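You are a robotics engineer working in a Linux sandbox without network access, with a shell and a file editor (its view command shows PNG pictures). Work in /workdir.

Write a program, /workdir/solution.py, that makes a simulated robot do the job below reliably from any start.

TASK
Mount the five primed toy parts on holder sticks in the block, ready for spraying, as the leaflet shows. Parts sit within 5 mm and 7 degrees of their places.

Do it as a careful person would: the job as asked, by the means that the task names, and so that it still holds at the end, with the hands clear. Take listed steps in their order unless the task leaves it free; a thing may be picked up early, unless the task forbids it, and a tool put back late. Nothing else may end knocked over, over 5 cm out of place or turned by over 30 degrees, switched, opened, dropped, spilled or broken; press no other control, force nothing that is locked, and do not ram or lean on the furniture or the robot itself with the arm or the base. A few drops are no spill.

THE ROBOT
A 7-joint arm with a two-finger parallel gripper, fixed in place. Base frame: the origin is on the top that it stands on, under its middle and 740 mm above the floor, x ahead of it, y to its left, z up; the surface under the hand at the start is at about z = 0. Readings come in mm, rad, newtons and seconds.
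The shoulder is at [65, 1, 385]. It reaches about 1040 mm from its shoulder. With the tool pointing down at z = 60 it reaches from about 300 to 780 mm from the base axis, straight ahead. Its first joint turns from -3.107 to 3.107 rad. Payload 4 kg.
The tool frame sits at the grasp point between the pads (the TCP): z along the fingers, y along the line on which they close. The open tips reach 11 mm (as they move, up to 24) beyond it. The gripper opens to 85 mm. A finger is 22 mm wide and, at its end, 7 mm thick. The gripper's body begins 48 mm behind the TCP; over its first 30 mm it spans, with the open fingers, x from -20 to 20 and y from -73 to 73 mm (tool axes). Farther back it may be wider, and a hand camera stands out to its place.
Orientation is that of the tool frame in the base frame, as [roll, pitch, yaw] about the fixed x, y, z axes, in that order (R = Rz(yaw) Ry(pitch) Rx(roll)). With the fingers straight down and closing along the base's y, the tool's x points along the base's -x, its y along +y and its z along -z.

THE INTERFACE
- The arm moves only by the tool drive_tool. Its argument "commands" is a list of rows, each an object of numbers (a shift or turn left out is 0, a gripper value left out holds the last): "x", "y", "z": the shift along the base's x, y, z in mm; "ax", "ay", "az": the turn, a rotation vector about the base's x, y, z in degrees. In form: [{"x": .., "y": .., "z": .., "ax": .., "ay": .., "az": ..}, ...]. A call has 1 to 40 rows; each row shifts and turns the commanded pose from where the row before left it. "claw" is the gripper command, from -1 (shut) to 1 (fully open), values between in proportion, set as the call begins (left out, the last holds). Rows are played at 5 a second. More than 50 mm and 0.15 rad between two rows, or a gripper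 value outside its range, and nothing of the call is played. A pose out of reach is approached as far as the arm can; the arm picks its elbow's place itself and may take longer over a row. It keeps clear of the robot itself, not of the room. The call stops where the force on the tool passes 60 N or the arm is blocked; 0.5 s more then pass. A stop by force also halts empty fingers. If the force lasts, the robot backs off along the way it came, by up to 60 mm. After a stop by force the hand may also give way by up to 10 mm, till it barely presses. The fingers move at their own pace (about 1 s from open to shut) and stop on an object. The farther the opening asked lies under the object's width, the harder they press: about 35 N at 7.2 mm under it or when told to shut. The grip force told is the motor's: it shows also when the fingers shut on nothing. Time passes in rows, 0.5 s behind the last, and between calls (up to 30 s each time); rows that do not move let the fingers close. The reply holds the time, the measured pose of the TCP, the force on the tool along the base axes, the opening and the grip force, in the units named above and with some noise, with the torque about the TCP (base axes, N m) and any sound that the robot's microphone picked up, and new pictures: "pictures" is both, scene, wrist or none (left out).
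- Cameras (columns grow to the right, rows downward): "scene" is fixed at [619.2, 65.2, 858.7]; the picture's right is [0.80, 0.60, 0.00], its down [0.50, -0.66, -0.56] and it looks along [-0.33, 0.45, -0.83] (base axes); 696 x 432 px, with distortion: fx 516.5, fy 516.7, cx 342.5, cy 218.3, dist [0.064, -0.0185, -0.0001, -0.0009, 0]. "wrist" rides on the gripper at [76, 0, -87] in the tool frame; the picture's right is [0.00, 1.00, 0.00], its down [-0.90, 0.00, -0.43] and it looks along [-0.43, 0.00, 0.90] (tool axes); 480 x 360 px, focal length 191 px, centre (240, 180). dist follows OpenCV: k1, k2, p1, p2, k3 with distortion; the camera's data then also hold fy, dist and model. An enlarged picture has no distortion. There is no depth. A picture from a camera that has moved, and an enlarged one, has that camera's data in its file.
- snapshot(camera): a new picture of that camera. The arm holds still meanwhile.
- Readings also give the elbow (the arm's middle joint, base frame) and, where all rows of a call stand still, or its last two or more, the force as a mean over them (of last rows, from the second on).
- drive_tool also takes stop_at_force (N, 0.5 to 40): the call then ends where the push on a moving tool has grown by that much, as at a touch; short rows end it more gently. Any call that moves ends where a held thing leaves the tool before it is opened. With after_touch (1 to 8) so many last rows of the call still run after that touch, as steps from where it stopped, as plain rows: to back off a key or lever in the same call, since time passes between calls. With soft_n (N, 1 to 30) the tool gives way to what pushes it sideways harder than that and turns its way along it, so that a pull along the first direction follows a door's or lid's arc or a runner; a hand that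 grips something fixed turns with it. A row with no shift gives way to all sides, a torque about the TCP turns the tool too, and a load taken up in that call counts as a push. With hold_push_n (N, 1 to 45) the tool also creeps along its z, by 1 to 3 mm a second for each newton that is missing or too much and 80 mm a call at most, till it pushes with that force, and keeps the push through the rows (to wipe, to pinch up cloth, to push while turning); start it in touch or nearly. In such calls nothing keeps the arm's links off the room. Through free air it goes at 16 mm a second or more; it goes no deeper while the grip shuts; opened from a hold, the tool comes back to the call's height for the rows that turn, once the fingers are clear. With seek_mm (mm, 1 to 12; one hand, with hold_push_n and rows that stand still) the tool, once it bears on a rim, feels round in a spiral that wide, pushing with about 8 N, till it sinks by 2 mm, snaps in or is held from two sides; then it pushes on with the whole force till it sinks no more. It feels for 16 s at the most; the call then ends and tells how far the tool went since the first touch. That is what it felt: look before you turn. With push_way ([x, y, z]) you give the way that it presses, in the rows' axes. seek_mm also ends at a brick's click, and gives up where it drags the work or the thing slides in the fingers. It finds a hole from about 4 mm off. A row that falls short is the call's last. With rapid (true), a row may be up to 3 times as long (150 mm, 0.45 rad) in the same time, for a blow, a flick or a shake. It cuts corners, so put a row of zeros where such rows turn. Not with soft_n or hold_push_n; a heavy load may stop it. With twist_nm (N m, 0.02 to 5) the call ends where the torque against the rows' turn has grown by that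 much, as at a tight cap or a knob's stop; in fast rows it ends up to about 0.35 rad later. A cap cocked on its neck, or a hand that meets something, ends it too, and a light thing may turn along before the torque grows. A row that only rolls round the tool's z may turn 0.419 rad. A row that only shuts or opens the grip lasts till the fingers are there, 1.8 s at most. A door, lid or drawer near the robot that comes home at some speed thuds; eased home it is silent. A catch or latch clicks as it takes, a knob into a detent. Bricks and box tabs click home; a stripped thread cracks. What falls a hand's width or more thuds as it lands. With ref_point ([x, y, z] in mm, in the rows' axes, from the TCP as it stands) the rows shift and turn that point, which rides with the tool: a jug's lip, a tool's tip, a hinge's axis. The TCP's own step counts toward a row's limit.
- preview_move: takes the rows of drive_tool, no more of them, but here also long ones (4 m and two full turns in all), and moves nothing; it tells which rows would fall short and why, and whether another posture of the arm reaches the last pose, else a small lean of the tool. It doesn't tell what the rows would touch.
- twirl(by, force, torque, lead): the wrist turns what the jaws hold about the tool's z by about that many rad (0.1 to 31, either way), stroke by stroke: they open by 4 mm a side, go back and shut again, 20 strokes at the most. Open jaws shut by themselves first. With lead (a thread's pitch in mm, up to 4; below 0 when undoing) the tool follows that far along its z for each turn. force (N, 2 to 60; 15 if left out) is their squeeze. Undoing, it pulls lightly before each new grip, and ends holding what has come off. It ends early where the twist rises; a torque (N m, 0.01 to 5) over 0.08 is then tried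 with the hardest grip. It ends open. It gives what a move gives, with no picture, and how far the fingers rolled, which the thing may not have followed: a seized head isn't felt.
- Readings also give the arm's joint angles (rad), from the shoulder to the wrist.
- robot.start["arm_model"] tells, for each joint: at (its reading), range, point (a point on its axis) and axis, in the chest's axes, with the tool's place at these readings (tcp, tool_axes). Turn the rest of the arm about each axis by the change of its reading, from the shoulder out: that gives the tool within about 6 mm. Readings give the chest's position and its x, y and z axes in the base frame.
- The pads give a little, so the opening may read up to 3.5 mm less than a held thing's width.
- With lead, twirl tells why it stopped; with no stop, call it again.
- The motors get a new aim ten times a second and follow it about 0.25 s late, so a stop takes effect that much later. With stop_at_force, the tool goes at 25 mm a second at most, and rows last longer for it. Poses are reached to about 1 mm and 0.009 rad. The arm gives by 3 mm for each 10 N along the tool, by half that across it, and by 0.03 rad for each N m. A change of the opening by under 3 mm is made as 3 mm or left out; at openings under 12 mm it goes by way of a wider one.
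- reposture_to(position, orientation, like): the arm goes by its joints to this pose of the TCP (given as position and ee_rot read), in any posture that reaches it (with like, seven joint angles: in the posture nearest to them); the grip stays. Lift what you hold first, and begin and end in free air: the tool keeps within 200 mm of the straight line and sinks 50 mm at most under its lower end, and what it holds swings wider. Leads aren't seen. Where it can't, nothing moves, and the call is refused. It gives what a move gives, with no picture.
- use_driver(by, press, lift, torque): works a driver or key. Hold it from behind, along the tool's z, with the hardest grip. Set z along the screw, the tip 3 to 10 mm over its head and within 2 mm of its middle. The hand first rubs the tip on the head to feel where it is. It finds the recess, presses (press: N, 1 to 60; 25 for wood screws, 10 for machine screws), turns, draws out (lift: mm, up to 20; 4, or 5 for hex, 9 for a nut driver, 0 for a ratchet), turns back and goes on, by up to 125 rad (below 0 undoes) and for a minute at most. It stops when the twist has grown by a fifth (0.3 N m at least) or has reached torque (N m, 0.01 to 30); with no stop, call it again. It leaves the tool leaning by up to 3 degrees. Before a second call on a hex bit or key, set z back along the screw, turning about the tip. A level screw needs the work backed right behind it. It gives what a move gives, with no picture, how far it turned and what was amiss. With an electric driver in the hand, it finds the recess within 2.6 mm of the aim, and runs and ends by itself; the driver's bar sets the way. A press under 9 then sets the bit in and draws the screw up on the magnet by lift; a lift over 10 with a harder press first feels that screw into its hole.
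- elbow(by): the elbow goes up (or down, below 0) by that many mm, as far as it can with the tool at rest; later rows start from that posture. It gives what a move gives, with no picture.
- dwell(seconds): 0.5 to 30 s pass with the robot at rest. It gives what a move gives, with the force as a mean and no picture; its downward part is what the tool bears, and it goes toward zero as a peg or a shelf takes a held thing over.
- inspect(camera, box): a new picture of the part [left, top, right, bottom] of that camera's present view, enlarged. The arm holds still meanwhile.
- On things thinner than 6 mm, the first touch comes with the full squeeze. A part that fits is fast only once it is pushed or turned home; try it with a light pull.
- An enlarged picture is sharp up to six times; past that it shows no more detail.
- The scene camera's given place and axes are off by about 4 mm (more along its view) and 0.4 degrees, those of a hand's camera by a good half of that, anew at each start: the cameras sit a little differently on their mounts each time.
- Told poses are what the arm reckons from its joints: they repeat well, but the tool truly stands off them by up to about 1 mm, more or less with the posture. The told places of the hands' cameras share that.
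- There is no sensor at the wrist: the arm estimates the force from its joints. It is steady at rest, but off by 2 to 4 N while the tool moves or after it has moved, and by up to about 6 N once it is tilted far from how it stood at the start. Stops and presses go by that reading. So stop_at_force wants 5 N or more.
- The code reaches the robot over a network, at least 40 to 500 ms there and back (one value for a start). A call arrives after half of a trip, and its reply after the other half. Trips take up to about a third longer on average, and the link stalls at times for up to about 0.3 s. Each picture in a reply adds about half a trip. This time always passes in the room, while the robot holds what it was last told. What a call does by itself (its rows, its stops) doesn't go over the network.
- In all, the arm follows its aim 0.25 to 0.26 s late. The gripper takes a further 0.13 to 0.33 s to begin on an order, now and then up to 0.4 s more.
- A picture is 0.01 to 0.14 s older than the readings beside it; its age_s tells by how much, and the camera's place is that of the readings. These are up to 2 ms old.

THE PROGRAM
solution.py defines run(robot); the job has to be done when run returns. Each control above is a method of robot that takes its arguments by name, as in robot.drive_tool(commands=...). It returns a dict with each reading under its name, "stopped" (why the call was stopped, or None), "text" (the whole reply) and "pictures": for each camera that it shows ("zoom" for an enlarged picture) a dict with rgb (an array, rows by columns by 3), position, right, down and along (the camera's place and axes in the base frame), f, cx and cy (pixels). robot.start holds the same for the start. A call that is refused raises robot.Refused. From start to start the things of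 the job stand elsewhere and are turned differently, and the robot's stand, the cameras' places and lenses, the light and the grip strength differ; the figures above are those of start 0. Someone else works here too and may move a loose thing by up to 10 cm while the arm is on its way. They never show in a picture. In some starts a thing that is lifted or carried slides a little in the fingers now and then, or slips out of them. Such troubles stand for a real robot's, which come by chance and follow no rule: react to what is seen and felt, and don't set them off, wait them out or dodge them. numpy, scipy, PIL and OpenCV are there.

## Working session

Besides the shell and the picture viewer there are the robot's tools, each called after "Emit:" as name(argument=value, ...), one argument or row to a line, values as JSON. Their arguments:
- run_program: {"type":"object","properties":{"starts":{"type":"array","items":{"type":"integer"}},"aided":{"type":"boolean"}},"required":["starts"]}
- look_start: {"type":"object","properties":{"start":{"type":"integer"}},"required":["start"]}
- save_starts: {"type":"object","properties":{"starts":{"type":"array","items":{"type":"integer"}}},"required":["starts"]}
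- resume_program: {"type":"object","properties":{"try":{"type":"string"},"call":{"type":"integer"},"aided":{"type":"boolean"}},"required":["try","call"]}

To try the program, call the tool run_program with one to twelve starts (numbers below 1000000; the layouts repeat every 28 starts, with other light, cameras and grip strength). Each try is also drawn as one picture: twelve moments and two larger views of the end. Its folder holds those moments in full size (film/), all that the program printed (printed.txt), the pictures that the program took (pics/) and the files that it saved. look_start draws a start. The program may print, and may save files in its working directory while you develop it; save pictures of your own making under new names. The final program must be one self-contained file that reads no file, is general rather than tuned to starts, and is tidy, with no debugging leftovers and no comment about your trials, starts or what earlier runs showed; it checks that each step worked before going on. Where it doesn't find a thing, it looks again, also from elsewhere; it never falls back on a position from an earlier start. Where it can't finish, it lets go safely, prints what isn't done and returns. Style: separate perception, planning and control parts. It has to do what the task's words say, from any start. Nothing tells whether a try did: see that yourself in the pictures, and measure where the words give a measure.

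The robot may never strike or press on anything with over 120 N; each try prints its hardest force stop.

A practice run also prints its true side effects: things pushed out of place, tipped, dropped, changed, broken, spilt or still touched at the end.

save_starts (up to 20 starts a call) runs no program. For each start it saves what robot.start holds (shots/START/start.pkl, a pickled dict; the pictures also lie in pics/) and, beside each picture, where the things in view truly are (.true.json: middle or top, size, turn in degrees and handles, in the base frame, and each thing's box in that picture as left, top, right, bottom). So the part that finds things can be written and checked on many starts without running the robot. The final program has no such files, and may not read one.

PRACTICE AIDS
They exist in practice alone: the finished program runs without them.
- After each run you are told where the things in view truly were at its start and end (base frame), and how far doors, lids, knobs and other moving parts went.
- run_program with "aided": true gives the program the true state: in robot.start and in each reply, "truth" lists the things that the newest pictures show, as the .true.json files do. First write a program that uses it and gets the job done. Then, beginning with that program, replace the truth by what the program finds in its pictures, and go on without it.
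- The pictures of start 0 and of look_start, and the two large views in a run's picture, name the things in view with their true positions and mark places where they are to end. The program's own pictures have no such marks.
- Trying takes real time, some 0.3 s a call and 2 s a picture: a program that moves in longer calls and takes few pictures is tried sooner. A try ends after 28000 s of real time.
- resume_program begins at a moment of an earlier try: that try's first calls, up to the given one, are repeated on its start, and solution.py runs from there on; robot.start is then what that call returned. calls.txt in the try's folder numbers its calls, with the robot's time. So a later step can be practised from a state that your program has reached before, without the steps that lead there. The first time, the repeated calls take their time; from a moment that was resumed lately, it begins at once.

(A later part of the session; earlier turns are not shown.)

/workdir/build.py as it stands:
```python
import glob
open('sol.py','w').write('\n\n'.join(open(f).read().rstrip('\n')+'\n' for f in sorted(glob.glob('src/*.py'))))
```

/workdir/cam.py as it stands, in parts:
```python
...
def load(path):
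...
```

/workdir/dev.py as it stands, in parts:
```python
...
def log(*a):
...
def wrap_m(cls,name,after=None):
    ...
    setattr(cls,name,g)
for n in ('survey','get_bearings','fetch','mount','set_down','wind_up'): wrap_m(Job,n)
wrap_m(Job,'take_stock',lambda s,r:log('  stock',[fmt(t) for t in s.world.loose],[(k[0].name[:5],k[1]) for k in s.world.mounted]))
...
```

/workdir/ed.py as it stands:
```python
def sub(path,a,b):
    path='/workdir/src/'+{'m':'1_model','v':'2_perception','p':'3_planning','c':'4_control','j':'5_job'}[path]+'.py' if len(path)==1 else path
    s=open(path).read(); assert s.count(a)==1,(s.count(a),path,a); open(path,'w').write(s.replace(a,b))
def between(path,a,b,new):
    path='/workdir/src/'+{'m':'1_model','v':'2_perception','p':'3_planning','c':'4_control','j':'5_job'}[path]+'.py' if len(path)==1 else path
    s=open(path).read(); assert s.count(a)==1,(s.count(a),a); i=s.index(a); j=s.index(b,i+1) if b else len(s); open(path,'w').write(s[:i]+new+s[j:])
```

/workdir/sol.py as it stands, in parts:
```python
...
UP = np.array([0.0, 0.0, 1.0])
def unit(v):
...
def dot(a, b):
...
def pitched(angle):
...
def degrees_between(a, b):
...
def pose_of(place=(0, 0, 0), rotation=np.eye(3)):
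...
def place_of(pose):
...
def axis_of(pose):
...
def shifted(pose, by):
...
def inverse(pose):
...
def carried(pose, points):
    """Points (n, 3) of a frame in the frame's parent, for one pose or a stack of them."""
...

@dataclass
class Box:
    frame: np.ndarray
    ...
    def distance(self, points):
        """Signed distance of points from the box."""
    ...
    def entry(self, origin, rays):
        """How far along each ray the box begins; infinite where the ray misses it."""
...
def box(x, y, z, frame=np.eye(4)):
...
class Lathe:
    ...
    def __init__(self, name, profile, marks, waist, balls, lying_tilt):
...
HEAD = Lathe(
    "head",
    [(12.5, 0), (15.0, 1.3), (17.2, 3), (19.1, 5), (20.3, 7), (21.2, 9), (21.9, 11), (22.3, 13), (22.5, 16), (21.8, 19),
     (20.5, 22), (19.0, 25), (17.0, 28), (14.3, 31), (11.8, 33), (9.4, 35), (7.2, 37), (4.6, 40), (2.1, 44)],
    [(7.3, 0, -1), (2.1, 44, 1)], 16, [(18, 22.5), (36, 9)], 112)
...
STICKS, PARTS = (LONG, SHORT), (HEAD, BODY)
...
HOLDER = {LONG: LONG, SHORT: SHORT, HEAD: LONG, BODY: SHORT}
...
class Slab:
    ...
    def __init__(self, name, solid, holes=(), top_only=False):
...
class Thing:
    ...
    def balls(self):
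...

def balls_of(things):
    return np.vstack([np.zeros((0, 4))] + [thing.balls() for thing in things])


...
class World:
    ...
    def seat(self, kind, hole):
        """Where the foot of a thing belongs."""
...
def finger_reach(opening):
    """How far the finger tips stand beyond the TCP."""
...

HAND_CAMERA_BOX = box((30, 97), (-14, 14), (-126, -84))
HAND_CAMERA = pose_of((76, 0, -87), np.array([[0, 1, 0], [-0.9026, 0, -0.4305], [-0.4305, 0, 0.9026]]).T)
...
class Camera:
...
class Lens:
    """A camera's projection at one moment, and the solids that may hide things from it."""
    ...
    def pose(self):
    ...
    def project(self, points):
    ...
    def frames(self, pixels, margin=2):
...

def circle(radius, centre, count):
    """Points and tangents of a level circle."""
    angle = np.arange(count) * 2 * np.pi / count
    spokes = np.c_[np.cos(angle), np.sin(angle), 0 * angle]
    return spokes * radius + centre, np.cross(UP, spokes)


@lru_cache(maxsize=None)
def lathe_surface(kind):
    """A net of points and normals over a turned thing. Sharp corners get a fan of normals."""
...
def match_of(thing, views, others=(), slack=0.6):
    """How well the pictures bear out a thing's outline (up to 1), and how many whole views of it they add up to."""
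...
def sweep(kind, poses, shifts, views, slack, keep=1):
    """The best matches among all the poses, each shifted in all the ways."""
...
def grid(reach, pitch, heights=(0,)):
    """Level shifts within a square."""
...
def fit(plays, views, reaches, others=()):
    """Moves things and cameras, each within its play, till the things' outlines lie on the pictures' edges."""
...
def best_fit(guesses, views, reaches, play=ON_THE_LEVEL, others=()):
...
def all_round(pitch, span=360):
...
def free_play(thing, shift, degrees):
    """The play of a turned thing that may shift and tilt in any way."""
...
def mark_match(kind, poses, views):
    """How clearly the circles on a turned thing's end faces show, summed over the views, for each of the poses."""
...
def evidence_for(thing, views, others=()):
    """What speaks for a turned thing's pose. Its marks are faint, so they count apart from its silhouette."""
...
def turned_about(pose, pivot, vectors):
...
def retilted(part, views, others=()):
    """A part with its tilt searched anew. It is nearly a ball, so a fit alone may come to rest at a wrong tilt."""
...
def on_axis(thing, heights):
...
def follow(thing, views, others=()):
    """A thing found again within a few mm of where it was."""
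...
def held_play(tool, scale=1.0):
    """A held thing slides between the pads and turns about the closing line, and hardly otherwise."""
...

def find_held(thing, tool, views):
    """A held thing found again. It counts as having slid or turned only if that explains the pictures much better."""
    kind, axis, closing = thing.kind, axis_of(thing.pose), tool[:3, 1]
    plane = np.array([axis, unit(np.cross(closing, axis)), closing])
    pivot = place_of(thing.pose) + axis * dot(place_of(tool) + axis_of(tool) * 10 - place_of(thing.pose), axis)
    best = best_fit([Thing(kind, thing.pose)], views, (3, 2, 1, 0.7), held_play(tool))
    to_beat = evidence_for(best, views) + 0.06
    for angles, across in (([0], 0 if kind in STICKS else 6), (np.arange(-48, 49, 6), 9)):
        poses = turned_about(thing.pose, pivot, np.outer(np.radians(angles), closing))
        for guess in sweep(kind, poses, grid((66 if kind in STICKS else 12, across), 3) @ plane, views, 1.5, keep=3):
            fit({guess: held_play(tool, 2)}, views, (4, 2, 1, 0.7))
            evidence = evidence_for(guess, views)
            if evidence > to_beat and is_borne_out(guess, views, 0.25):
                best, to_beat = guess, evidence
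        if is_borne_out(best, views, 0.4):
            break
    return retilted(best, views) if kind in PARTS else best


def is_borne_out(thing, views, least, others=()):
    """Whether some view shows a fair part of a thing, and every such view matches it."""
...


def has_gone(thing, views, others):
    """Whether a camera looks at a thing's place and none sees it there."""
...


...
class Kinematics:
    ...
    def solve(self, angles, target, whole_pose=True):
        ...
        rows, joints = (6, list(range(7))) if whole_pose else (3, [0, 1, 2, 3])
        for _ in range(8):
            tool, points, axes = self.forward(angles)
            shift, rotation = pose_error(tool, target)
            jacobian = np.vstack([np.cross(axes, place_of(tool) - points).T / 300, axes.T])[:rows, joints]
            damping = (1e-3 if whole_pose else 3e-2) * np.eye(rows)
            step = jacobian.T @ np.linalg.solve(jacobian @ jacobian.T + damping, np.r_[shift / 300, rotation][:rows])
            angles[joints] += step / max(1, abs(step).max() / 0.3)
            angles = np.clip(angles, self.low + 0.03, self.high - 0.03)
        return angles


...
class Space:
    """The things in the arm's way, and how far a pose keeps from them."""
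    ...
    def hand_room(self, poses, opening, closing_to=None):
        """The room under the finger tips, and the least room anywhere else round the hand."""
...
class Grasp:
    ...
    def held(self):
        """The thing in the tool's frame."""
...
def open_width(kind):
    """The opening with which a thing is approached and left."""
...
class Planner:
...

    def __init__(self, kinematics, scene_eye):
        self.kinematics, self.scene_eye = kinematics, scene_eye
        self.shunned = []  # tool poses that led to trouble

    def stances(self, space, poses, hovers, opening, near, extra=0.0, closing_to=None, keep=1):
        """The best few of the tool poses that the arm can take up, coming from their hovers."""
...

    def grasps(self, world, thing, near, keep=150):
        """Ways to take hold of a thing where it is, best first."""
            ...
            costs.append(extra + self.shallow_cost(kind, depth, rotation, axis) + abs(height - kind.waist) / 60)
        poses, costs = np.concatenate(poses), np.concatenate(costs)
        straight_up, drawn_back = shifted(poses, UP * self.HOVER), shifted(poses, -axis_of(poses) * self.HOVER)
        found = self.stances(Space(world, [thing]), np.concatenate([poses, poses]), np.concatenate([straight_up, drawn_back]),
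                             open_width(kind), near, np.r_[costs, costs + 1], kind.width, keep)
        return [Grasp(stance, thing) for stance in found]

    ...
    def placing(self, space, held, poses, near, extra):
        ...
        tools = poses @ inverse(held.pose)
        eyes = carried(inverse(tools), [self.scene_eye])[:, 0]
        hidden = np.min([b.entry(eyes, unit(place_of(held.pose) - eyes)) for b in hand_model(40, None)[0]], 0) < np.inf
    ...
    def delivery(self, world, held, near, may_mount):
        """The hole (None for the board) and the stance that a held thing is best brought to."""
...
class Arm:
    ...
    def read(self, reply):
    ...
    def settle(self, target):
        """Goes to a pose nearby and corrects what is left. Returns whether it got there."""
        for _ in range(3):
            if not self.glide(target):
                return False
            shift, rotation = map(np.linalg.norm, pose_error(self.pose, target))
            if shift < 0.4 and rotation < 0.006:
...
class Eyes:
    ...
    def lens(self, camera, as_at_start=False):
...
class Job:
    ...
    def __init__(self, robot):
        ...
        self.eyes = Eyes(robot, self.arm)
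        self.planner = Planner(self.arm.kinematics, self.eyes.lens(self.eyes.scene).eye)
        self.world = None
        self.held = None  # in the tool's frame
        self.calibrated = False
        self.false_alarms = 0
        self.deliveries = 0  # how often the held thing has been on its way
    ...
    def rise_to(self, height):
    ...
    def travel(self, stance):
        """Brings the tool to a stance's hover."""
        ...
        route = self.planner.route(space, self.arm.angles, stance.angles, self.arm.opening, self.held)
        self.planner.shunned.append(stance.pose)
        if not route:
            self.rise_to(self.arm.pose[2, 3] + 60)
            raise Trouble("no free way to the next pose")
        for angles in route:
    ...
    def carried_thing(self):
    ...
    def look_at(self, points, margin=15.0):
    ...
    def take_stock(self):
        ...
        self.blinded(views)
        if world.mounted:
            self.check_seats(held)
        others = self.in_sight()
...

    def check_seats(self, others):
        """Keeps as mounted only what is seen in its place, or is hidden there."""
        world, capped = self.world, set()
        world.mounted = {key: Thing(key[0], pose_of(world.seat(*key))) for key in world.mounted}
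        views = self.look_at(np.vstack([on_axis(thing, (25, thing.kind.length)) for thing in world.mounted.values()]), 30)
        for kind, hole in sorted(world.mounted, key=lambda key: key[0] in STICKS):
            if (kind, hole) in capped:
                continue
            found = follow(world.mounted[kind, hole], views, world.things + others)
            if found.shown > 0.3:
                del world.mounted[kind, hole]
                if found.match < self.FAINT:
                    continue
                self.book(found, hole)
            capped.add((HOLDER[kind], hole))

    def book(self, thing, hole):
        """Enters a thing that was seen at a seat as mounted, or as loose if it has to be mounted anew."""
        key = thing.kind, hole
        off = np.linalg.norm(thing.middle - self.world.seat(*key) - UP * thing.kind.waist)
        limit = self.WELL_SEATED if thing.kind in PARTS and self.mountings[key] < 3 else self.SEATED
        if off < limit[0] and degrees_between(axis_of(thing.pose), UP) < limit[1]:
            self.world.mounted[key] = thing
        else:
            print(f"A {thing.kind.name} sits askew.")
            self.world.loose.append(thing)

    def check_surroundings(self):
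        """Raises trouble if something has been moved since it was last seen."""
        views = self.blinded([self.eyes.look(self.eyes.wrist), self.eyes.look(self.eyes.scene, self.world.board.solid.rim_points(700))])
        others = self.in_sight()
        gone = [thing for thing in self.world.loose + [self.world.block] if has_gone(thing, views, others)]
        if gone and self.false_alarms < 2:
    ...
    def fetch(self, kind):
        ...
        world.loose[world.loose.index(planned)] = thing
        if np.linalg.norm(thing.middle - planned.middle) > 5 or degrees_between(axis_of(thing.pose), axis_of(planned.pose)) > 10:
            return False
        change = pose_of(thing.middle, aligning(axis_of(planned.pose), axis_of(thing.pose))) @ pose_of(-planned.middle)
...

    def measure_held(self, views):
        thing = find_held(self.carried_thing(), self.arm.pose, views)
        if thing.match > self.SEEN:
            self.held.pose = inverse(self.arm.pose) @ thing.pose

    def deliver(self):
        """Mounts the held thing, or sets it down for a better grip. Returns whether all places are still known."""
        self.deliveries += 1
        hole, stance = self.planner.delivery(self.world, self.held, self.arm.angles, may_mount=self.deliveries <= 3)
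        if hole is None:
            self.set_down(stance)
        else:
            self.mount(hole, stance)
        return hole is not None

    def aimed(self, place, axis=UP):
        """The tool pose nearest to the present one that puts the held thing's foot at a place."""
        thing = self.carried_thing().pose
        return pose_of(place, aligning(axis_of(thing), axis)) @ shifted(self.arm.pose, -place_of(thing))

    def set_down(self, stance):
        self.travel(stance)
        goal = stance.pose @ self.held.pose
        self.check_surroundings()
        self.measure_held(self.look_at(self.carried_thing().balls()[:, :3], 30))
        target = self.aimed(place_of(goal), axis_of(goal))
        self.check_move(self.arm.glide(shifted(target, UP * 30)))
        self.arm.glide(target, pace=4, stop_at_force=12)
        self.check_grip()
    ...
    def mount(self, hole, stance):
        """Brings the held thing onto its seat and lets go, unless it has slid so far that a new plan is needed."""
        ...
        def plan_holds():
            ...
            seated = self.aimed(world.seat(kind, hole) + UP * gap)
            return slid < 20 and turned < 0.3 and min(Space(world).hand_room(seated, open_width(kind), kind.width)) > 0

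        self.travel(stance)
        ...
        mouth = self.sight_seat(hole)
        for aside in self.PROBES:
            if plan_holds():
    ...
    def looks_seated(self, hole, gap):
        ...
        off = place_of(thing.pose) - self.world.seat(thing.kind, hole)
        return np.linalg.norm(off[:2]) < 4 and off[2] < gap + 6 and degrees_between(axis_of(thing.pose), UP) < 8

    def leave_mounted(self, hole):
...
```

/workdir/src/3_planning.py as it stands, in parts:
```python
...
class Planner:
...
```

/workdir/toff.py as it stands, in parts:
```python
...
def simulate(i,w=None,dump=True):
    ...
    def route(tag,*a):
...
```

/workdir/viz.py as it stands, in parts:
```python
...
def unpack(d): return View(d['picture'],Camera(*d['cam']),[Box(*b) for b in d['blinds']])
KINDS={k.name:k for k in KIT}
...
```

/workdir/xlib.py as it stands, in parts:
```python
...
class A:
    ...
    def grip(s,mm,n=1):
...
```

View /workdir/my/a.png

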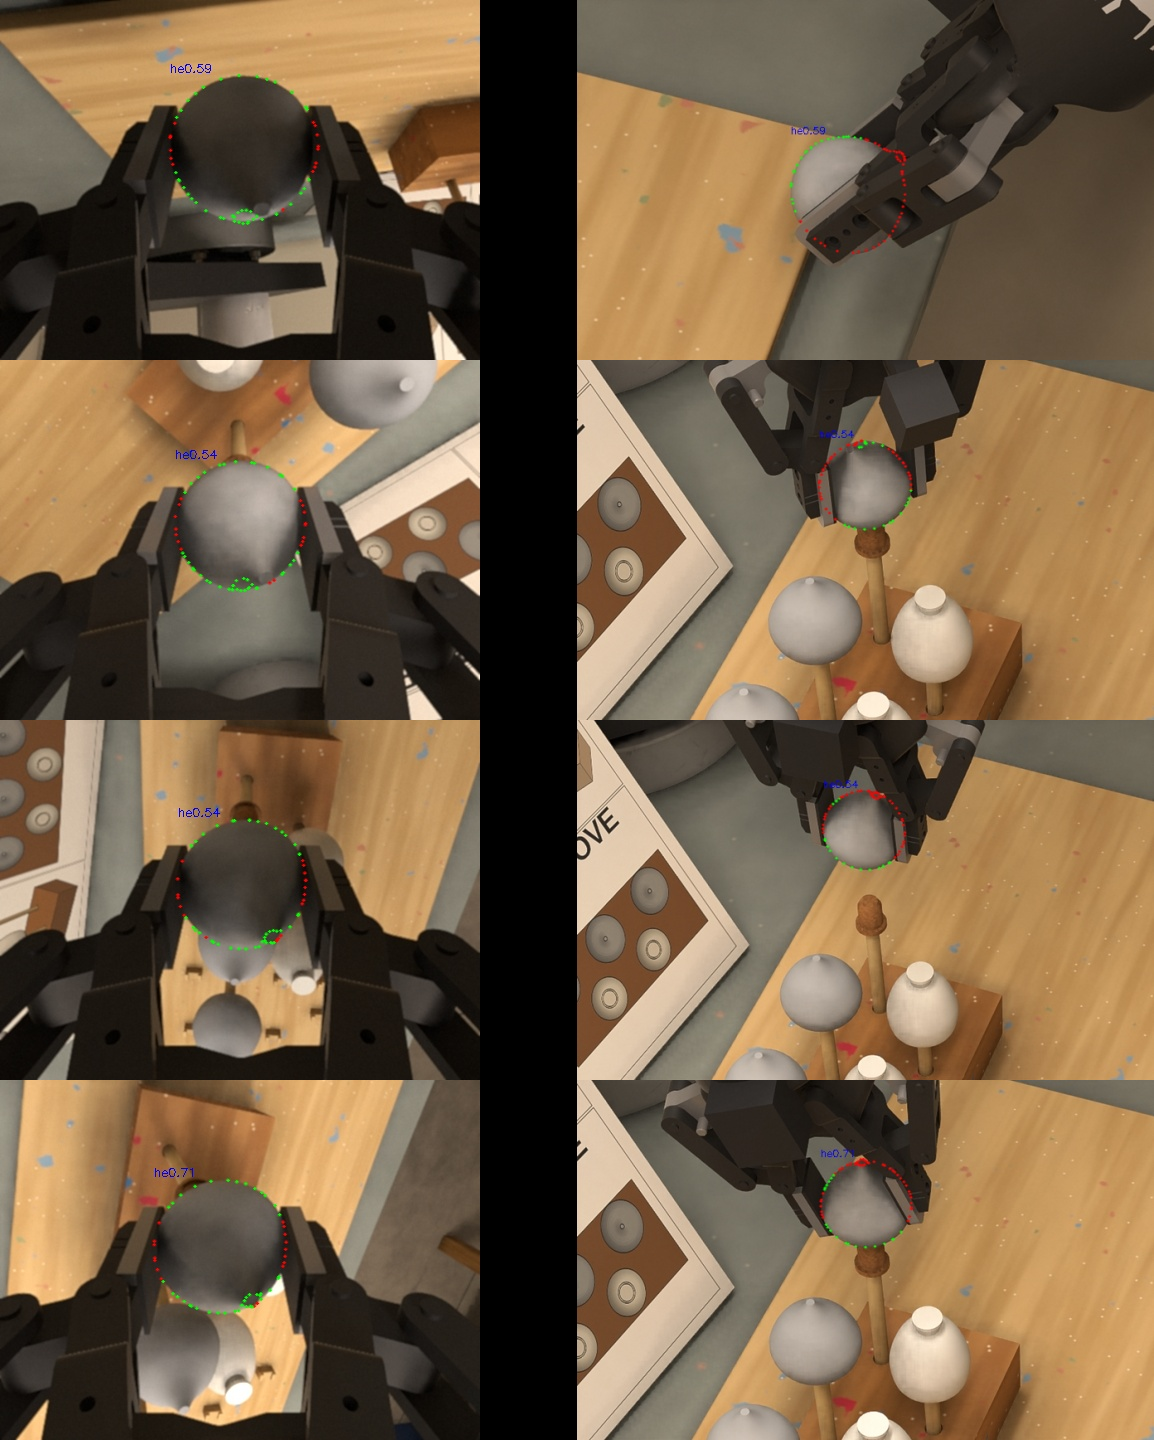

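```bash
cd /workdir; cat > t11.py <<'E'
from viz import *
import glob,time
L=lambda n:pickle.load(open(glob.glob(f'runs/025_start62/o{n:03d}_find_held.pkl')[0],'rb'))
f=L(126); held=inverse(f['tool'])@f['pose']
for n in (101,102,104,106,108,110,112,120):
    f=L(n); views=[unpack(v) for v in f['views']]
    t=Thing(HEAD,f['tool']@held); fit({t:free_play(t,2,2)},views,(2,1.5,1,.7))
    t0=time.time(); r=find_held(Thing(HEAD,f['pose']),f['tool'],views); dt=time.time()-t0
    print(n,f'true ev {evidence_for(t,views):.2f} m {t.match:.2f} marks {mark_match(HEAD,t.pose[None],views)[0]:.2f} | found ev {evidence_for(r,views):.2f} m {r.match:.2f} marks {mark_match(HEAD,r.pose[None],views)[0]:.2f} off {degrees_between(axis_of(r.pose),axis_of(t.pose)):.1f} drift {degrees_between(axis_of(f["tool"]@held),axis_of(t.pose)):.1f}',(r.middle-t.middle).round(1),f'{dt:.1f}s')
E
OMP_NUM_THREADS=1 python3 t11.py
```

```text
101 true ev 0.43 m 0.56 marks 0.16 | found ev 0.49 m 0.59 marks 0.18 off 15.2 drift 1.2 [-0.5  0.2  0. ] 1.0s
102 true ev 0.38 m 0.48 marks -0.01 | found ev 0.46 m 0.51 marks 0.10 off 15.1 drift 0.6 [-0.2 -0.1 -0.3] 0.9s
104 true ev 0.39 m 0.51 marks 0.04 | found ev 0.43 m 0.54 marks 0.07 off 14.4 drift 1.0 [-0.4 -0.2 -0.7] 0.9s
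106 true ev 0.39 m 0.54 marks -0.10 | found ev 0.41 m 0.56 marks -0.01 off 14.9 drift 0.5 [-0.5 -0.1 -0.7] 0.9s
108 true ev 0.44 m 0.58 marks -0.01 | found ev 0.47 m 0.50 marks 0.18 off 18.0 drift 0.4 [-0.1  0.  -0.2] 0.9s
110 true ev 0.28 m 0.47 marks -0.15 | found ev 0.57 m 0.54 marks 0.28 off 18.4 drift 0.5 [-0.9 -0.1 -1.2] 0.9s
112 true ev 0.40 m 0.59 marks -0.08 | found ev 0.57 m 0.58 marks 0.25 off 17.0 drift 0.8 [-0.5 -0.1 -0.7] 0.9s
120 true ev 0.41 m 0.52 marks 0.18 | found ev 0.42 m 0.54 marks 0.18 off 0.1 drift 0.4 [ 0. -0. -0.] 1.0s
```

```bash
cd /workdir; grep -n "book\|PRINT\|stock\|^ *[0-9]* [a-z]" runs/025_start64/log.txt | grep -v "identify\|find_held\|joint\|follow\|travel" | tail -32 | cut -c1-260
```

```text
188:  632   book body 0 True [-0.8  1.1  0.2] 1.1
189:  632 fetch body
196:  648 mount 1 
206:  676   book body 1 True [0.2 0.1 1.6] 0.4
207:  676 fetch head
214:  691 mount 0 
224:  714   book head 0 True [-0.5 -1.7  0.6] 0.4
225:  714 fetch head
232:  731 mount 1 
242:  758   book head 1 True [-2.4 -0.9  0.9] 0.7
243:  758 survey
247:  763   book body 0 True [-1.   0.3  1.3] 1.1
249:  763   book body 1 True [ 0.  -0.3  1.2] 0.5
251:  763 PRINT A head sits askew.
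252:  763   book head 0 False [-0.4 -3.1  1.2] 0.3
254:  763   book head 1 True [-2.1 -1.7  1.4] 0.6
256:  770   stock ['head@[589.1 117.3 147.1]t0.3m0.63s2.0', 'head@[889.  232.4  19.8]t113.4m0.52s3.0'] [('long ', 0), ('long ', 1), ('short', 0), ('short', 1), ('body', 0), ('body', 1), ('head', 1)]
259:  776   book body 0 True [-0.9  1.4  0.8] 0.7
261:  776   book body 1 True [0.2 0.7 0.7] 0.4
263:  776   book head 1 True [-2.2 -0.7  1. ] 0.5
267:  786   stock ['head@[888.4 232.   19.7]t115.4m0.55s3.0'] [('long ', 1), ('short', 0), ('short', 1), ('body', 0), ('body', 1), ('head', 1)]
270:  794   book body 0 True [-1.   0.5  0.5] 1.1
272:  794   book body 1 True [ 0.  -0.6  0.9] 0.4
274:  794   book head 1 True [-1.6 -0.2 -0.8] 0.2
277:  809   stock ['head@[888.4 232.4  19.1]t116.5m0.60s2.0'] [('long ', 1), ('short', 0), ('short', 1), ('body', 0), ('body', 1), ('head', 1)]
280:  818   book body 0 True [-1.   0.8  0.5] 1.3
282:  819   book body 1 True [-0.1 -0.2  0.5] 0.6
284:  819   book head 1 True [-2.1 -1.3  0.4] 0.6
287:  828   stock ['head@[888.8 233.   18.8]t115.8m0.50s3.0'] [('long ', 1), ('short', 0), ('short', 1), ('body', 0), ('body', 1), ('head', 1)]
288:  828 PRINT Not all things are in sight.
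289:  828 wind_up
290:  828 PRINT Not mounted: 2 x long stick, 2 x head
```

```bash
cd /workdir; cat > e3.py <<'E'
from ed import *
sub('m','''HAND_CAMERA_BOX = box(''','''def cork_room(stick, poses):
    """For poses of a held stick in the tool frame: how far its collar and its cork keep from the fingers."""
    rims = np.vstack([circle(radius, height * UP, 20)[0] for radius, height in stick.profile[3:7]])
    tip = finger_reach(stick.width)
    return np.min([box((-11, 11), (side * stick.width / 2, side * 40), (tip - 58, tip)).distance(carried(poses, rims))
                   for side in (-1, 1)], (0, -1))


def can_be_held(kind, poses):
    """For poses in the tool frame: whether a thing is between the pads, and no part of it in the fingers."""
    if kind in PARTS:
        return np.full(len(poses), True)
    tip = finger_reach(kind.width)
    rod = carried(poses, np.outer(np.arange(0, kind.length - 20, 5), UP))
    return (box((-11, 11), (-4, 4), (tip - 38, tip)).distance(rod).min(-1) < 3) & (cork_room(kind, poses) > -2.5)


HAND_CAMERA_BOX = box(''')
s=open('src/2_perception.py').read(); i=s.index('def circle('); j=s.index('@lru_cache(maxsize=None)\ndef lathe_surface'); c=s[i:j]
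open('src/2_perception.py','w').write(s[:i]+s[j:])
sub('m','@dataclass\nclass Box:',c+'@dataclass\nclass Box:')
between('v','def find_held(','def is_borne_out(','''def slid_guesses(thing, tool, views, angles, across):
    """The best matches for a held thing that has turned between the pads by one of the angles, and slid."""
    kind, axis, closing, guesses = thing.kind, axis_of(thing.pose), tool[:3, 1], []
    pivot = place_of(thing.pose) + axis * dot(place_of(tool) + axis_of(tool) * 10 - place_of(thing.pose), axis)
    for pose in turned_about(thing.pose, pivot, np.outer(np.radians(angles), closing)):
        plane = np.array([axis_of(pose), unit(np.cross(closing, axis_of(pose))), closing])
        shifts = grid((78 if kind in STICKS else 12, across), 3) @ plane
        shifts = shifts[can_be_held(kind, inverse(tool) @ shifted(pose, shifts))]
        guesses += sweep(kind, [pose], shifts, views, 1.5, keep=3) if len(shifts) else []
    return sorted(guesses, key=lambda guess: -guess.match)


def find_held(thing, tool, views):
    """A held thing found again. It counts as having slid or turned only if that explains the pictures much better."""
    kind = thing.kind
    best = best_fit([Thing(kind, thing.pose)], views, (3, 2, 1, 0.7), held_play(tool))
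    to_beat = evidence_for(best, views) + 0.06
    for angles, across, enough in (([0], 0 if kind in STICKS else 6, 0.4), (np.arange(-48, 49, 6), 9, 0.25),
                                   (np.arange(-120, 121, 4), 18, 0.0)):
        for guess in slid_guesses(thing, tool, views, angles, across)[:3 + across // 3]:
            fit({guess: held_play(tool, 2)}, views, (4, 2, 1, 0.7))
            evidence = evidence_for(guess, views)
            if evidence > to_beat and is_borne_out(guess, views, 0.25) and can_be_held(kind, [inverse(tool)] @ guess.pose):
                best, to_beat = guess, evidence
        if is_borne_out(best, views, enough) or (across == 9 and not is_refuted(best, views)):
            break
    return retilted(best, views) if kind in PARTS else best


def clear_matches(thing, views):
    """A thing's match in each view that shows a fair part of it."""
    return [match for match, shown in (match_of(thing, [view]) for view in views) if shown >= 0.1]


def is_refuted(thing, views):
    return min(clear_matches(thing, views), default=1) < 0.17


''')
between('v','def is_borne_out(','def has_gone(','''def is_borne_out(thing, views, least):
    return min(clear_matches(thing, views), default=0) > least


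''')
sub('v','''    for angles, across, enough in (([0], 0 if kind in STICKS else 6, 0.4), (np.arange(-48, 49, 6), 9, 0.25),
                                   (np.arange(-120, 121, 4), 18, 0.0)):
''','''    searches = ([0], 0 if kind in STICKS else 6, 0.4), (range(-48, 49, 6), 9, 0.25), (range(-120, 121, 4), 18, 0.0)
    for angles, across, enough in searches:
''')
sub('v','''        if is_borne_out(best, views, enough) or (across == 9 and not is_refuted(best, views)):
''','''        if min(clear_matches(best, views), default=1) > enough:
''')
sub('v',"can_be_held(kind, [inverse(tool)] @ guess.pose)","can_be_held(kind, inverse(tool) @ guess.pose)")
sub('m',"return np.full(len(poses), True)","return np.full(poses.shape[:-2], True)")
# planning
sub('p','''        poses, costs = np.concatenate(poses), np.concatenate(costs)
''','''        poses, costs = np.concatenate(poses), np.concatenate(costs)
        if is_stick:
            room = cork_room(kind, inverse(poses) @ thing.pose)
            costs += np.where(room > 1, np.maximum(4 - room, 0) / 3, np.inf)
''')
sub('p','''    def __init__(self, kinematics, scene_eye):
        self.kinematics, self.scene_eye = kinematics, scene_eye
''','''    def __init__(self, kinematics, scene_lens):
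        self.kinematics, self.scene_lens = kinematics, scene_lens
''')
sub('p',"[self.scene_eye]","[self.scene_lens.eye]")
sub('p','''    def grasps(self, world''','''    def showing(self, world, held, near):
        """A stance over the board that shows the scene camera a held part's socket, or a held stick from its side."""
        spots = carried(world.board.pose, grid((240, 100), 50, (200, 280)))
        spots = spots[self.scene_lens.frames(self.scene_lens.project(spots), margin=70)]
        spots = spots[np.argsort(abs(np.linalg.norm(spots[:, :2], axis=1) - 550))[:12], None]
        rotations = all_round(30)[:, None, None] @ pitched(np.radians([180, 150, 120, 95, 70]))[:, None] @ all_round(45)
        rotations = rotations.reshape(-1, 3, 3)
        sight = unit(self.scene_lens.eye - spots)
        facing = abs(dot(sight, rotations[:, :, 1])) if held.kind in STICKS else -dot(sight, rotations @ axis_of(held.pose))
        poses = pose_of(spots, rotations).reshape(-1, 4, 4)
        return next(iter(self.stances(Space(world), poses, poses, held.kind.width, near, 12 * (1 - facing))), None)

    def grasps(self, world''')
# job
sub('j',"self.eyes.lens(self.eyes.scene).eye)","self.eyes.lens(self.eyes.scene))")
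sub('j','''        self.calibrated = False
''','''        self.in_doubt = False  # of how the held thing lies in the fingers
        self.calibrated = False
''')
between('j','        for _ in range(3):\n            try:\n                if self.held:\n                    self.set_down','        done = ','''        for _ in range(8):
            try:
                if not self.held:
                    self.rise_to(300)
                    break
                self.deliver(may_mount=False)
            except (Trouble, self.robot.Refused) as trouble:
                print("Trouble:", trouble)
''')
between('j','    def measure_held(','    def aimed(','''    def measure_held(self, views):
        """Finds the held thing anew. The hand camera alone, which sees it end on, isn't trusted with a big change."""
        expected = self.carried_thing()
        thing = find_held(expected, self.arm.pose, views)
        self.in_doubt = is_refuted(thing, views) or not (is_near(thing, expected, 8, 10) or is_borne_out(thing, views[1:], self.SEEN))
        if thing.match > self.SEEN and not self.in_doubt:
            self.held.pose = inverse(self.arm.pose) @ thing.pose

    def examine_held(self):
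        """Shows the held thing to the scene camera, to settle how it lies in the fingers."""
        stance = self.planner.showing(self.world, self.held, self.arm.angles)
        self.travel(stance)
        self.planner.shunned.append(stance.pose)
        self.measure_held(self.look_at(self.carried_thing().balls()[:, :3], 60))

    def deliver(self, may_mount=True):
        """Mounts the held thing, or sets it down for a better grip. Returns whether all places are still known."""
        self.deliveries += 1
        if self.in_doubt and self.deliveries <= 4:
            self.examine_held()
        hole, stance = self.planner.delivery(self.world, self.held, self.arm.angles, may_mount and self.deliveries <= 3)
        if hole is None:
            self.set_down(stance)
        else:
            self.mount(hole, stance)
        return hole is not None

''')
sub('j','''        target = self.aimed(place_of(goal), axis_of(goal))
''','''        if self.in_doubt and self.deliveries < 4:
            return
        target = self.aimed(place_of(goal), axis_of(goal))
''')
sub('j','''            return slid < 20 and turned < 0.3 and min(Space(world).hand_room(seated, open_width(kind), kind.width)) > 0
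''','''            room = min(Space(world).hand_room(seated, open_width(kind), kind.width))
            return not self.in_doubt and slid < 20 and turned < 0.3 and room > 0
''')
sub('j',"for aside in self.PROBES:","for aside in self.PROBES[:2 * self.deliveries]:")
sub('j','''        self.planner.shunned.append(stance.pose)
        self.rise_to(stance.hover[2, 3])
''','''        self.planner.shunned.append(stance.pose)
        self.in_doubt = True
        self.rise_to(stance.hover[2, 3])
''')
sub('j','''        return np.linalg.norm(off[:2]) < 4 and off[2] < gap + 6 and degrees_between(axis_of(thing.pose), UP) < 8
''','''        return (np.linalg.norm(off[:2]) < 4 and off[2] < gap + 6 and degrees_between(axis_of(thing.pose), UP) < 8
                and not is_refuted(thing, views))
''')
sub('j','''        if np.linalg.norm(thing.middle - planned.middle) > 5 or degrees_between(axis_of(thing.pose), axis_of(planned.pose)) > 10:
''','''        if not is_near(thing, planned, 5, 10):
''')
sub('m','def balls_of(things):','''def is_near(thing, other, distance, degrees):
    return (np.linalg.norm(thing.middle - other.middle) < distance
            and degrees_between(axis_of(thing.pose), axis_of(other.pose)) < degrees)


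def balls_of(things):''')
between('j','    def check_seats(','    def check_surroundings(','''    def check_seats(self, others):
        """Looks at each seat that has been filled. What is hidden there keeps its entry."""
        world, capped = self.world, set()
        expected = {key: Thing(key[0], pose_of(world.seat(*key))) for key in self.mountings}
        world.mounted = {key: expected[key] for key in world.mounted}
        views = self.look_at(np.vstack([on_axis(thing, (25, thing.kind.length)) for thing in expected.values()]), 30)
        for key in sorted(expected, key=lambda key: key[0] in STICKS):
            kind, hole = key
            if key in capped:
                world.mounted[key] = expected[key]
                continue
            found = follow(expected[key], views, world.things + others)
            if found.shown < 0.3:
                is_there = key in world.mounted
            else:
                is_there = found.match > (self.FAINT if world.mounted.pop(key, None) else 1.3 * self.SEEN)
                if is_there:
                    self.book(found, hole)
            if is_there:
                capped.add((HOLDER[kind], hole))

    def book(self, thing, hole):
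        """Enters a thing that was seen at a seat as mounted, or as loose if it has to be mounted anew."""
        key = thing.kind, hole
        limits = self.WELL_SEATED if thing.kind in PARTS and self.mountings[key] < 3 else self.SEATED
        if is_near(thing, Thing(thing.kind, pose_of(self.world.seat(*key))), *limits):
            self.world.mounted[key] = thing
        else:
            print(f"A {thing.kind.name} sits askew.")
            self.world.loose.append(thing)

''')
sub('j',"        if world.mounted:\n            self.check_seats(held)","        if self.mountings:\n            self.check_seats(held)")
E
cp -r src src_bak4; python3 e3.py && python3 build.py && grep -n "mountings" sol.py
cat > t12.py <<'E'
from viz import *
import glob,sys,time
for p in sys.argv[1:]:
    f=pickle.load(open(glob.glob('runs/'+p+'_find_held.pkl')[0],'rb')); k=KINDS[f['kind']]
    views=[unpack(v) for v in f['views']]; t0=Thing(k,f['pose']); s=time.time()
    t=find_held(t0,f['tool'],views); a=degrees_between(axis_of(t.pose),axis_of(t0.pose))
    h=inverse(f['tool'])@t.pose
    print(p,k.name,(t.middle-t0.middle).round(1),f'{a:.1f} m{t.match:.2f}',np.round([match_of(t,[v]) for v in views],2).tolist(),'held',place_of(h),axis_of(h),f'{time.time()-s:.1f}s')
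E
OMP_NUM_THREADS=1 python3 t12.py 025_start64/o021 025_start64/o023 025_start64/o025 025_start64/o027 025_start64/o029
```

```text
1443:        self.mountings = Counter()  # how often each seat has been filled
1610:        if self.mountings:
1635:        expected = {key: Thing(key[0], pose_of(world.seat(*key))) for key in self.mountings}
1656:        limits = self.WELL_SEATED if thing.kind in PARTS and self.mountings[key] < 3 else self.SEATED
1841:        self.mountings[kind, hole] += 1
025_start64/o021 long stick [-0.3  1.1 -1.7] 1.1 m0.52 [[0.58, 0.33], [0.32, 0.16]] held [47.49 -0.36 61.34] [-0.75 -0.   -0.67] 0.6s
025_start64/o023 long stick [-0.2  0.6 -0.8] 0.3 m0.40 [[0.42, 0.36], [0.28, 0.16]] held [47.68 -0.45 62.09] [-0.75 -0.   -0.67] 0.5s
025_start64/o025 long stick [-15.   17.8  25.4] 39.2 m0.66 [[0.63, 0.35], [0.69, 0.35]] held [47.23 -0.41 60.3 ] [-0.75 -0.   -0.66] 1.9s
025_start64/o027 long stick [-14.6  17.1  26.5] 36.8 m0.63 [[0.69, 0.34], [0.58, 0.35]] held [46.95 -0.46 61.44] [-0.73  0.   -0.68] 0.5s
025_start64/o029 long stick [-13.3  15.7  28.8] 33.7 m0.53 [[0.69, 0.32], [0.39, 0.34]] held [46.28 -0.66 61.03] [-0.71  0.   -0.71] 0.6s
```

```bash
cd /workdir; cat toff.py
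```

```text
import json,pickle,time,sys,numpy as np
from sol import *
np.set_printoptions(precision=2,suppress=True,linewidth=170)
NAMES={'long holder stick':LONG,'short holder stick':SHORT,'primed toy head':HEAD,'primed toy body':BODY}
def truth_of(i):
    a=json.load(open(f'/workdir/shots/{i}/pics/000_scene.true.json'))['things']; b=json.load(open(f'/workdir/shots/{i}/pics/000_wrist.true.json'))['things']
    return a+[x for x in b if x['name'] not in [y['name'] for y in a]]
def world_of(t,s=None):
    g=lambda n:[x for x in t if n in x['name']]
    L=sorted(g('long'),key=lambda x:0); ya=np.radians(L[0]['yaw']-90); d=np.array([np.cos(ya),np.sin(ya),0])
    c=np.mean([x['centre'] for x in L],0)+210*d; c[2]=12
    w=World(Thing(BOARD,pose_of(c,yawed(ya))))
    w.rack_known=True
    b=g('block')[0]; w.block=Thing(BLOCK,pose_of(np.add(b['centre'],[0,0,20]),yawed(np.radians(b['yaw']))))
    if g('leaflet'):
        l=g('leaflet')[0]; R=yawed(np.radians(l['yaw'])); w.leaflet=Thing(LEAFLET,pose_of(np.array(l['centre'])*[1,1,0]-R[:,1]*96.5,R))
    elif s:
        w.leaflet=find_leaflet([View(s['pictures']['scene'],Camera('scene'))],w.board)
    for x in t:
        k=NAMES.get(x['name'])
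        if k in STICKS:
            w.loose.append(Thing(k,pose_of(np.array(x['centre'])+d*k.length/2,aligning(UP,-d))))
        elif k:
            ax=UP if not x['tilt'] else yawed(np.radians(x['yaw']))@turn([0,np.radians(x['tilt']),0])@UP
            w.loose.append(Thing(k,pose_of(np.array(x['centre'])-ax*k.length/2,aligning(UP,ax))))
    return w
def simulate(i,w=None,dump=True):
    s=pickle.load(open(f'/workdir/shots/{i}/start.pkl','rb')); K=Kinematics(s); P=Planner(K,s['pictures']['scene']['position']); w=w or world_of(truth_of(i),s); q=np.array(s['joint angles'])
    t0=time.time(); out=[]
    q=P.viewpoint(Space(w),w.board.middle,450,yaw_of(w.board.pose)+np.array([0,np.pi]),0,q).angles
    def route(tag,*a):
        r=P.route(Space(w,ground=UNDER_PART_HEIGHT),*a)
        if not r:
            out.append(tag)
            if dump: print(tag,i,a[0],a[1],P.room_along(Space(w),np.array(a[:2]),a[2],a[3] if len(a)>3 else None))
        return r
    for trip in range(16):
        at={t.kind for t in w.loose}; kind=next((k for k in KIT if k in at and w.free_holes(k)),None)
        if not kind: break
        g=P.choose_grasp(w,kind,q)
        if not g:
            out.append(f'{kind.name[0].upper()}-NOGRASP'); w.loose.remove(next(t for t in w.loose if t.kind is kind)); continue
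        route('NOR1',q,g.stance.angles,open_width(kind))
        w.loose.remove(g.thing); held=g.held
        hole,st=P.delivery(w,held,g.stance.angles,True)
        route('NOR2',g.stance.angles,st.angles,kind.width,held)
        out.append(f"{kind.name[0].upper()}{hole if hole is not None else 'SET'}:{g.stance.cost:.1f}+{st.cost:.1f}({degrees_between(axis_of(g.stance.pose),-UP):.0f}/{degrees_between(axis_of(st.pose),-UP):.0f})")
        q=st.angles
        if hole is None: w.loose.append(Thing(kind,st.pose@held.pose))
        else: w.mounted[kind,hole]=Thing(kind,pose_of(w.seat(kind,hole)))
    print(i,f'{time.time()-t0:.0f}s',' '.join(out),flush=True)
if __name__=='__main__':
  for i in map(int,sys.argv[1:]): simulate(i)
```

```bash
cd /workdir; python3 - <<'E'
from ed import *
sub('/workdir/toff.py',"P=Planner(K,s['pictures']['scene']['position'])","P=Planner(K,Lens(s['pictures']['scene'],Camera('scene')))")
sub('/workdir/toff.py',"        q=st.angles\n","""        q=st.angles
        if SHOW:
            t1=time.time(); sh=P.showing(w,held,q); out.append('NOSHOW' if not sh else f'[{sh.cost:.1f}]')
            if sh: route('NOR3',q,sh.angles,kind.width,held)
""")
sub('/workdir/toff.py',"def simulate(","SHOW=True\ndef simulate(")
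E
export OMP_NUM_THREADS=1; (python3 toff.py $(seq 0 2 27) > my/o0.txt 2>&1 &  python3 toff.py $(seq 1 2 27) > my/o1.txt 2>&1; wait); cat my/o0.txt my/o1.txt | sed 's/([0-9]*\/[0-9]*)//g' | cut -c1-240
```

```text
0 34s L0:1.2+1.0 [0.6] L1:2.0+1.8 [0.6] L2:4.7+3.5 [0.8] S0:1.4+1.8 [0.5] S1:4.8+2.6 [0.6] B0:0.6+0.4 [4.0] B1:0.2+0.5 [4.7] H0:0.1+0.1 [4.7] H1:0.1+0.2 [3.6] H2:0.1+0.1 [4.8]
2 20s L2:1.0+0.8 [0.4] L1:0.7+0.7 [0.4] L0:0.9+1.2 [0.3] S1:0.9+1.8 [0.3] S0:1.4+1.7 [0.4] B1:0.8+0.2 [1.7] B0:0.8+1.2 [0.8] H2:0.4+0.1 [1.7] H1:0.3+0.4 [1.7] H0:1.7+0.9 [0.6]
4 38s L2:1.0+1.0 [0.8] L1:1.0+0.8 [0.3] L0:2.6+0.5 [0.3] S1:1.0+3.2 [0.7] S0:2.1+2.8 [0.6] B1:0.4+0.3 [1.8] B0:0.2+0.7 [2.4] H2:0.2+0.2 [1.5] H1:0.3+0.3 [1.5] H0:0.5+0.4 [1.0]
6 45s L0:1.1+1.2 [0.4] L1:1.0+2.6 [0.6] L2:2.8+2.6 [0.6] S0:1.9+3.4 [0.5] S1:2.0+4.0 [0.5] B0:0.2+0.1 [1.7] B1:0.2+1.0 [1.8] H0:0.2+0.2 [2.2] H1:0.3+0.3 [1.9] H2:0.6+0.6 [2.2]
8 28s L0:0.9+1.0 [0.7] L1:1.0+0.9 [0.5] L2:1.3+0.5 [0.5] S0:1.6+1.3 [0.4] S1:1.4+2.0 [0.4] B0:0.4+0.8 [0.9] B1:0.2+1.0 [1.1] H0:0.3+0.2 [0.9] H1:0.4+0.6 [1.1] H2:3.0+2.1 [0.7]
10 41s L2:0.7+1.0 [0.4] L1:1.1+0.7 [0.4] L0:0.9+0.8 [0.3] S1:0.9+3.2 [0.7] S0:1.3+3.0 [0.7] B1:0.3+0.8 [1.5] B0:0.8+0.6 [3.5] H2:0.1+0.1 [3.4] H1:0.4+0.5 [2.3] H0:0.9+1.0 [1.4]
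12 51s L0:1.9+1.9 [0.2] L1:2.9+2.0 [0.3] L2:3.9+2.3 [0.3] S0:2.7+2.7 [0.2] S1:2.8+3.4 [0.3] B0:0.4+0.7 [1.9] B1:0.5+0.9 [1.6] H0:0.3+0.3 [2.0] H1:0.4+1.1 [1.9] H2:3.2+3.0 [0.6]
14 25s L2:1.0+0.8 [0.4] L1:0.7+0.7 [0.4] L0:1.1+1.7 [0.2] S1:1.5+1.5 [0.4] S0:1.2+1.5 [0.4] B1:0.6+0.3 [1.7] B0:0.8+1.0 [0.7] H2:0.5+0.5 [1.3] H1:0.6+0.5 [1.6] H0:0.8+0.5 [1.3]
16 43s L2:1.0+1.0 [0.7] L1:0.9+0.9 [0.7] L0:2.8+0.5 [0.7] S1:2.8+1.2 [0.9] S0:2.2+2.6 [0.8] B1:0.8+0.6 [1.2] B0:0.9+0.4 [1.9] H2:0.1+0.1 [1.3] H1:0.2+0.3 [1.3] H0:0.3+0.4 [1.4]
18 25s L0:0.6+1.0 [0.3] L1:0.9+1.0 [0.3] L2:0.7+0.6 [0.2] S0:0.9+1.3 [0.3] S1:1.0+1.4 [0.2] B0:0.3+0.4 [1.1] B1:0.3+0.6 [1.1] H0:0.1+0.5 [1.7] H1:0.2+0.4 [1.1] H2:0.7+0.3 [1.1]
20 43s L2:1.2+0.8 [0.7] L1:3.0+1.1 [0.8] L0:5.3+2.2 [0.9] S1:1.3+2.4 [0.7] S0:4.0+2.3 [1.0] B1:0.6+1.0 [4.7] B0:0.3+1.4 [4.7] H2:0.2+0.3 [4.7] H1:0.8+0.9 [3.1] H0:1.1+1.1 [3.1]
22 43s L0:0.6+1.1 [0.2] L1:0.9+0.8 [0.2] L2:2.8+0.6 [0.2] S0:1.0+3.1 [0.4] S1:3.1+1.4 [0.3] B0:0.3+0.5 [1.3] B1:0.7+1.2 [1.0] H0:0.2+0.2 [1.3] H1:0.2+0.7 [1.4] H2:0.2+0.1 [1.4]
24 27s L2:0.9+0.9 [0.3] L1:0.7+0.9 [0.7] L0:1.4+1.3 [0.4] S1:1.3+1.8 [0.7] S0:1.1+1.8 [0.7] B1:0.4+0.2 [2.3] B0:0.5+0.4 [2.3] H2:0.7+0.4 [3.9] H1:0.5+0.6 [3.9] H0:1.3+0.6 [2.2]
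26 21s L2:1.0+0.9 [0.3] L1:1.0+0.9 [0.3] L0:2.3+0.5 [0.3] S1:1.2+1.8 [0.2] S0:2.4+1.4 [0.2] B1:0.2+0.1 [2.0] B0:0.2+1.0 [2.2] H2:0.2+0.1 [1.8] H1:0.3+0.4 [1.8] H0:1.8+1.6 [0.6]
1 23s L0:0.9+0.8 [0.5] L1:0.7+0.9 [0.5] L2:0.9+0.6 [0.5] S0:0.9+1.8 [0.6] S1:1.7+1.3 [0.5] B0:0.5+0.4 [1.1] B1:0.3+0.7 [1.1] H0:0.3+0.1 [1.3] H1:0.4+0.4 [1.7] H2:1.0+1.3 [0.9]
3 46s L0:1.4+2.0 [0.4] L1:2.9+2.2 [0.4] L2:5.2+2.7 [0.4] S0:3.1+4.4 [0.7] S1:5.2+5.6 [0.7] B0:0.8+0.9 [1.4] B1:2.2+2.1 [0.8] H0:0.2+0.5 [1.9] H1:0.2+0.8 [1.9] H2:0.2+0.3 [1.8]
5 39s L2:0.9+0.9 [0.4] L1:0.7+0.7 [0.4] L0:3.2+0.7 [0.4] S1:0.9+2.9 [0.5] S0:1.2+3.2 [0.5] B1:0.6+1.1 [1.6] B0:1.1+1.3 [0.9] H2:0.3+0.1 [2.4] H1:0.2+1.0 [2.3] H0:0.3+0.5 [2.4]
7 43s L2:0.6+0.8 [0.2] L1:0.9+0.9 [0.3] L0:0.8+0.9 [0.3] S1:1.1+3.1 [0.3] S0:1.0+3.1 [0.2] B1:0.4+0.7 [1.5] B0:0.3+1.1 [1.3] H2:0.2+0.1 [1.5] H1:0.2+0.2 [1.5] H0:0.5+0.4 [1.1]
9 27s L0:1.3+1.0 [0.5] L1:1.2+0.6 [0.4] L2:4.3+0.5 [0.5] S0:1.1+1.6 [0.5] S1:3.2+1.7 [0.4] B0:0.2+0.6 [1.4] B1:0.3+0.6 [2.0] H0:0.3+0.5 [1.6] H1:0.2+0.9 [2.1] H2:0.4+0.2 [1.6]
11 29s L2:1.0+0.9 [0.4] L1:0.7+0.7 [0.4] L0:1.0+0.7 [0.5] S1:2.1+1.4 [0.4] S0:2.3+1.1 [0.4] B1:0.4+0.8 [1.1] B0:0.3+1.0 [1.1] H2:0.7+0.2 [1.5] H1:0.4+0.8 [1.1] H0:0.8+0.5 [1.1]
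13 39s L2:1.3+0.8 [0.4] L1:1.2+0.7 [0.7] L0:5.0+0.5 [0.3] S1:2.6+1.0 [0.7] S0:3.3+2.9 [0.5] B1:0.3+0.2 [4.4] B0:0.5+1.4 [2.0] H2:0.3+0.2 [3.4] H1:0.5+0.4 [2.8] H0:1.6+0.9 [2.1]
15 29s L2:1.2+1.0 [0.5] L1:1.7+0.6 [0.5] L0:5.9+0.9 [0.2] S1:2.0+1.6 [0.4] S0:4.2+1.7 [0.5] B1:0.4+0.3 [2.4] B0:0.2+1.0 [2.4] H2:0.2+0.1 [2.1] H1:0.3+0.4 [2.2] H0:0.5+0.6 [1.5]
17 43s L2:1.0+0.9 [0.7] L1:0.9+0.9 [0.7] L0:2.9+0.5 [0.7] S1:1.2+3.0 [0.8] S0:1.6+3.3 [0.8] B1:0.6+0.5 [1.5] B0:0.1+0.9 [1.8] H2:0.1+0.1 [1.2] H1:0.2+0.3 [1.3] H0:0.4+0.6 [1.3]
19 37s L2:1.3+0.7 [0.3] L1:1.3+0.6 [0.2] L0:5.2+0.5 [0.3] S1:1.0+3.2 [0.8] S0:3.6+3.3 [0.7] B1:0.3+0.5 [2.3] B0:0.5+1.1 [3.3] H2:0.4+0.6 [2.9] H1:0.1+0.3 [3.1] H0:0.4+0.6 [2.1]
21 34s L2:1.2+1.0 [0.4] L1:1.7+1.0 [0.6] L0:5.5+0.9 [0.6] S1:1.8+1.7 [0.4] S0:5.1+3.0 [0.5] B1:0.6+0.9 [4.1] B0:0.3+0.6 [4.9] H2:0.2+0.2 [4.2] H1:0.3+0.4 [4.2] H0:0.5+0.6 [3.3]
23 37s L2:0.9+1.0 [0.5] L1:0.9+1.0 [0.6] L0:2.1+0.5 [0.6] S1:1.9+1.5 [0.8] S0:1.3+3.0 [0.7] B1:0.3+0.5 [1.1] B0:0.4+1.0 [1.1] H2:0.4+0.3 [1.1] H1:0.6+0.6 [1.5] H0:0.7+0.2 [1.5]
25 42s L0:0.9+0.8 [0.5] L1:0.7+1.0 [0.5] L2:2.8+0.9 [0.7] S0:1.9+1.5 [0.4] S1:1.9+2.5 [0.4] B0:0.4+0.5 [1.2] B1:1.0+1.3 [1.2] H0:0.6+0.4 [1.7] H1:0.6+0.9 [1.4] H2:0.4+0.4 [1.5]
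27 30s L0:1.0+0.7 [0.3] L1:0.6+0.9 [0.3] L2:1.7+0.5 [0.3] S0:0.9+1.7 [0.4] S1:1.2+1.7 [0.3] B0:0.2+0.1 [1.4] B1:0.2+1.0 [1.3] H0:0.2+0.2 [1.0] H1:0.2+0.8 [1.1] HSET:0.9+1.8 [0.7] H2:0.9+4.3 [0.8]
```

```bash
cd /workdir; python3 - <<'E'
from ed import *
sub('/workdir/dev.py',"for n in ('survey','get_bearings','fetch','mount','set_down','wind_up'): wrap_m(Job,n)","""for n in ('survey','get_bearings','fetch','mount','set_down','wind_up','examine_held'): wrap_m(Job,n)
wrap_m(Job,'measure_held',lambda s,r,v:s.in_doubt and log('  DOUBT'))
FORCE_EXAMINE=False; SEEN_KINDS=set()
def force(s,r,kind):
    if FORCE_EXAMINE and r and kind not in SEEN_KINDS: SEEN_KINDS.add(kind); s.in_doubt=True
wrap_m(Job,'fetch',force)""")
E
cat > solution.py <<'E'
import sys; sys.path.insert(0,'/workdir')
import dev
dev.FORCE_EXAMINE=True
from dev import run
E
```

```text
(no output)
```

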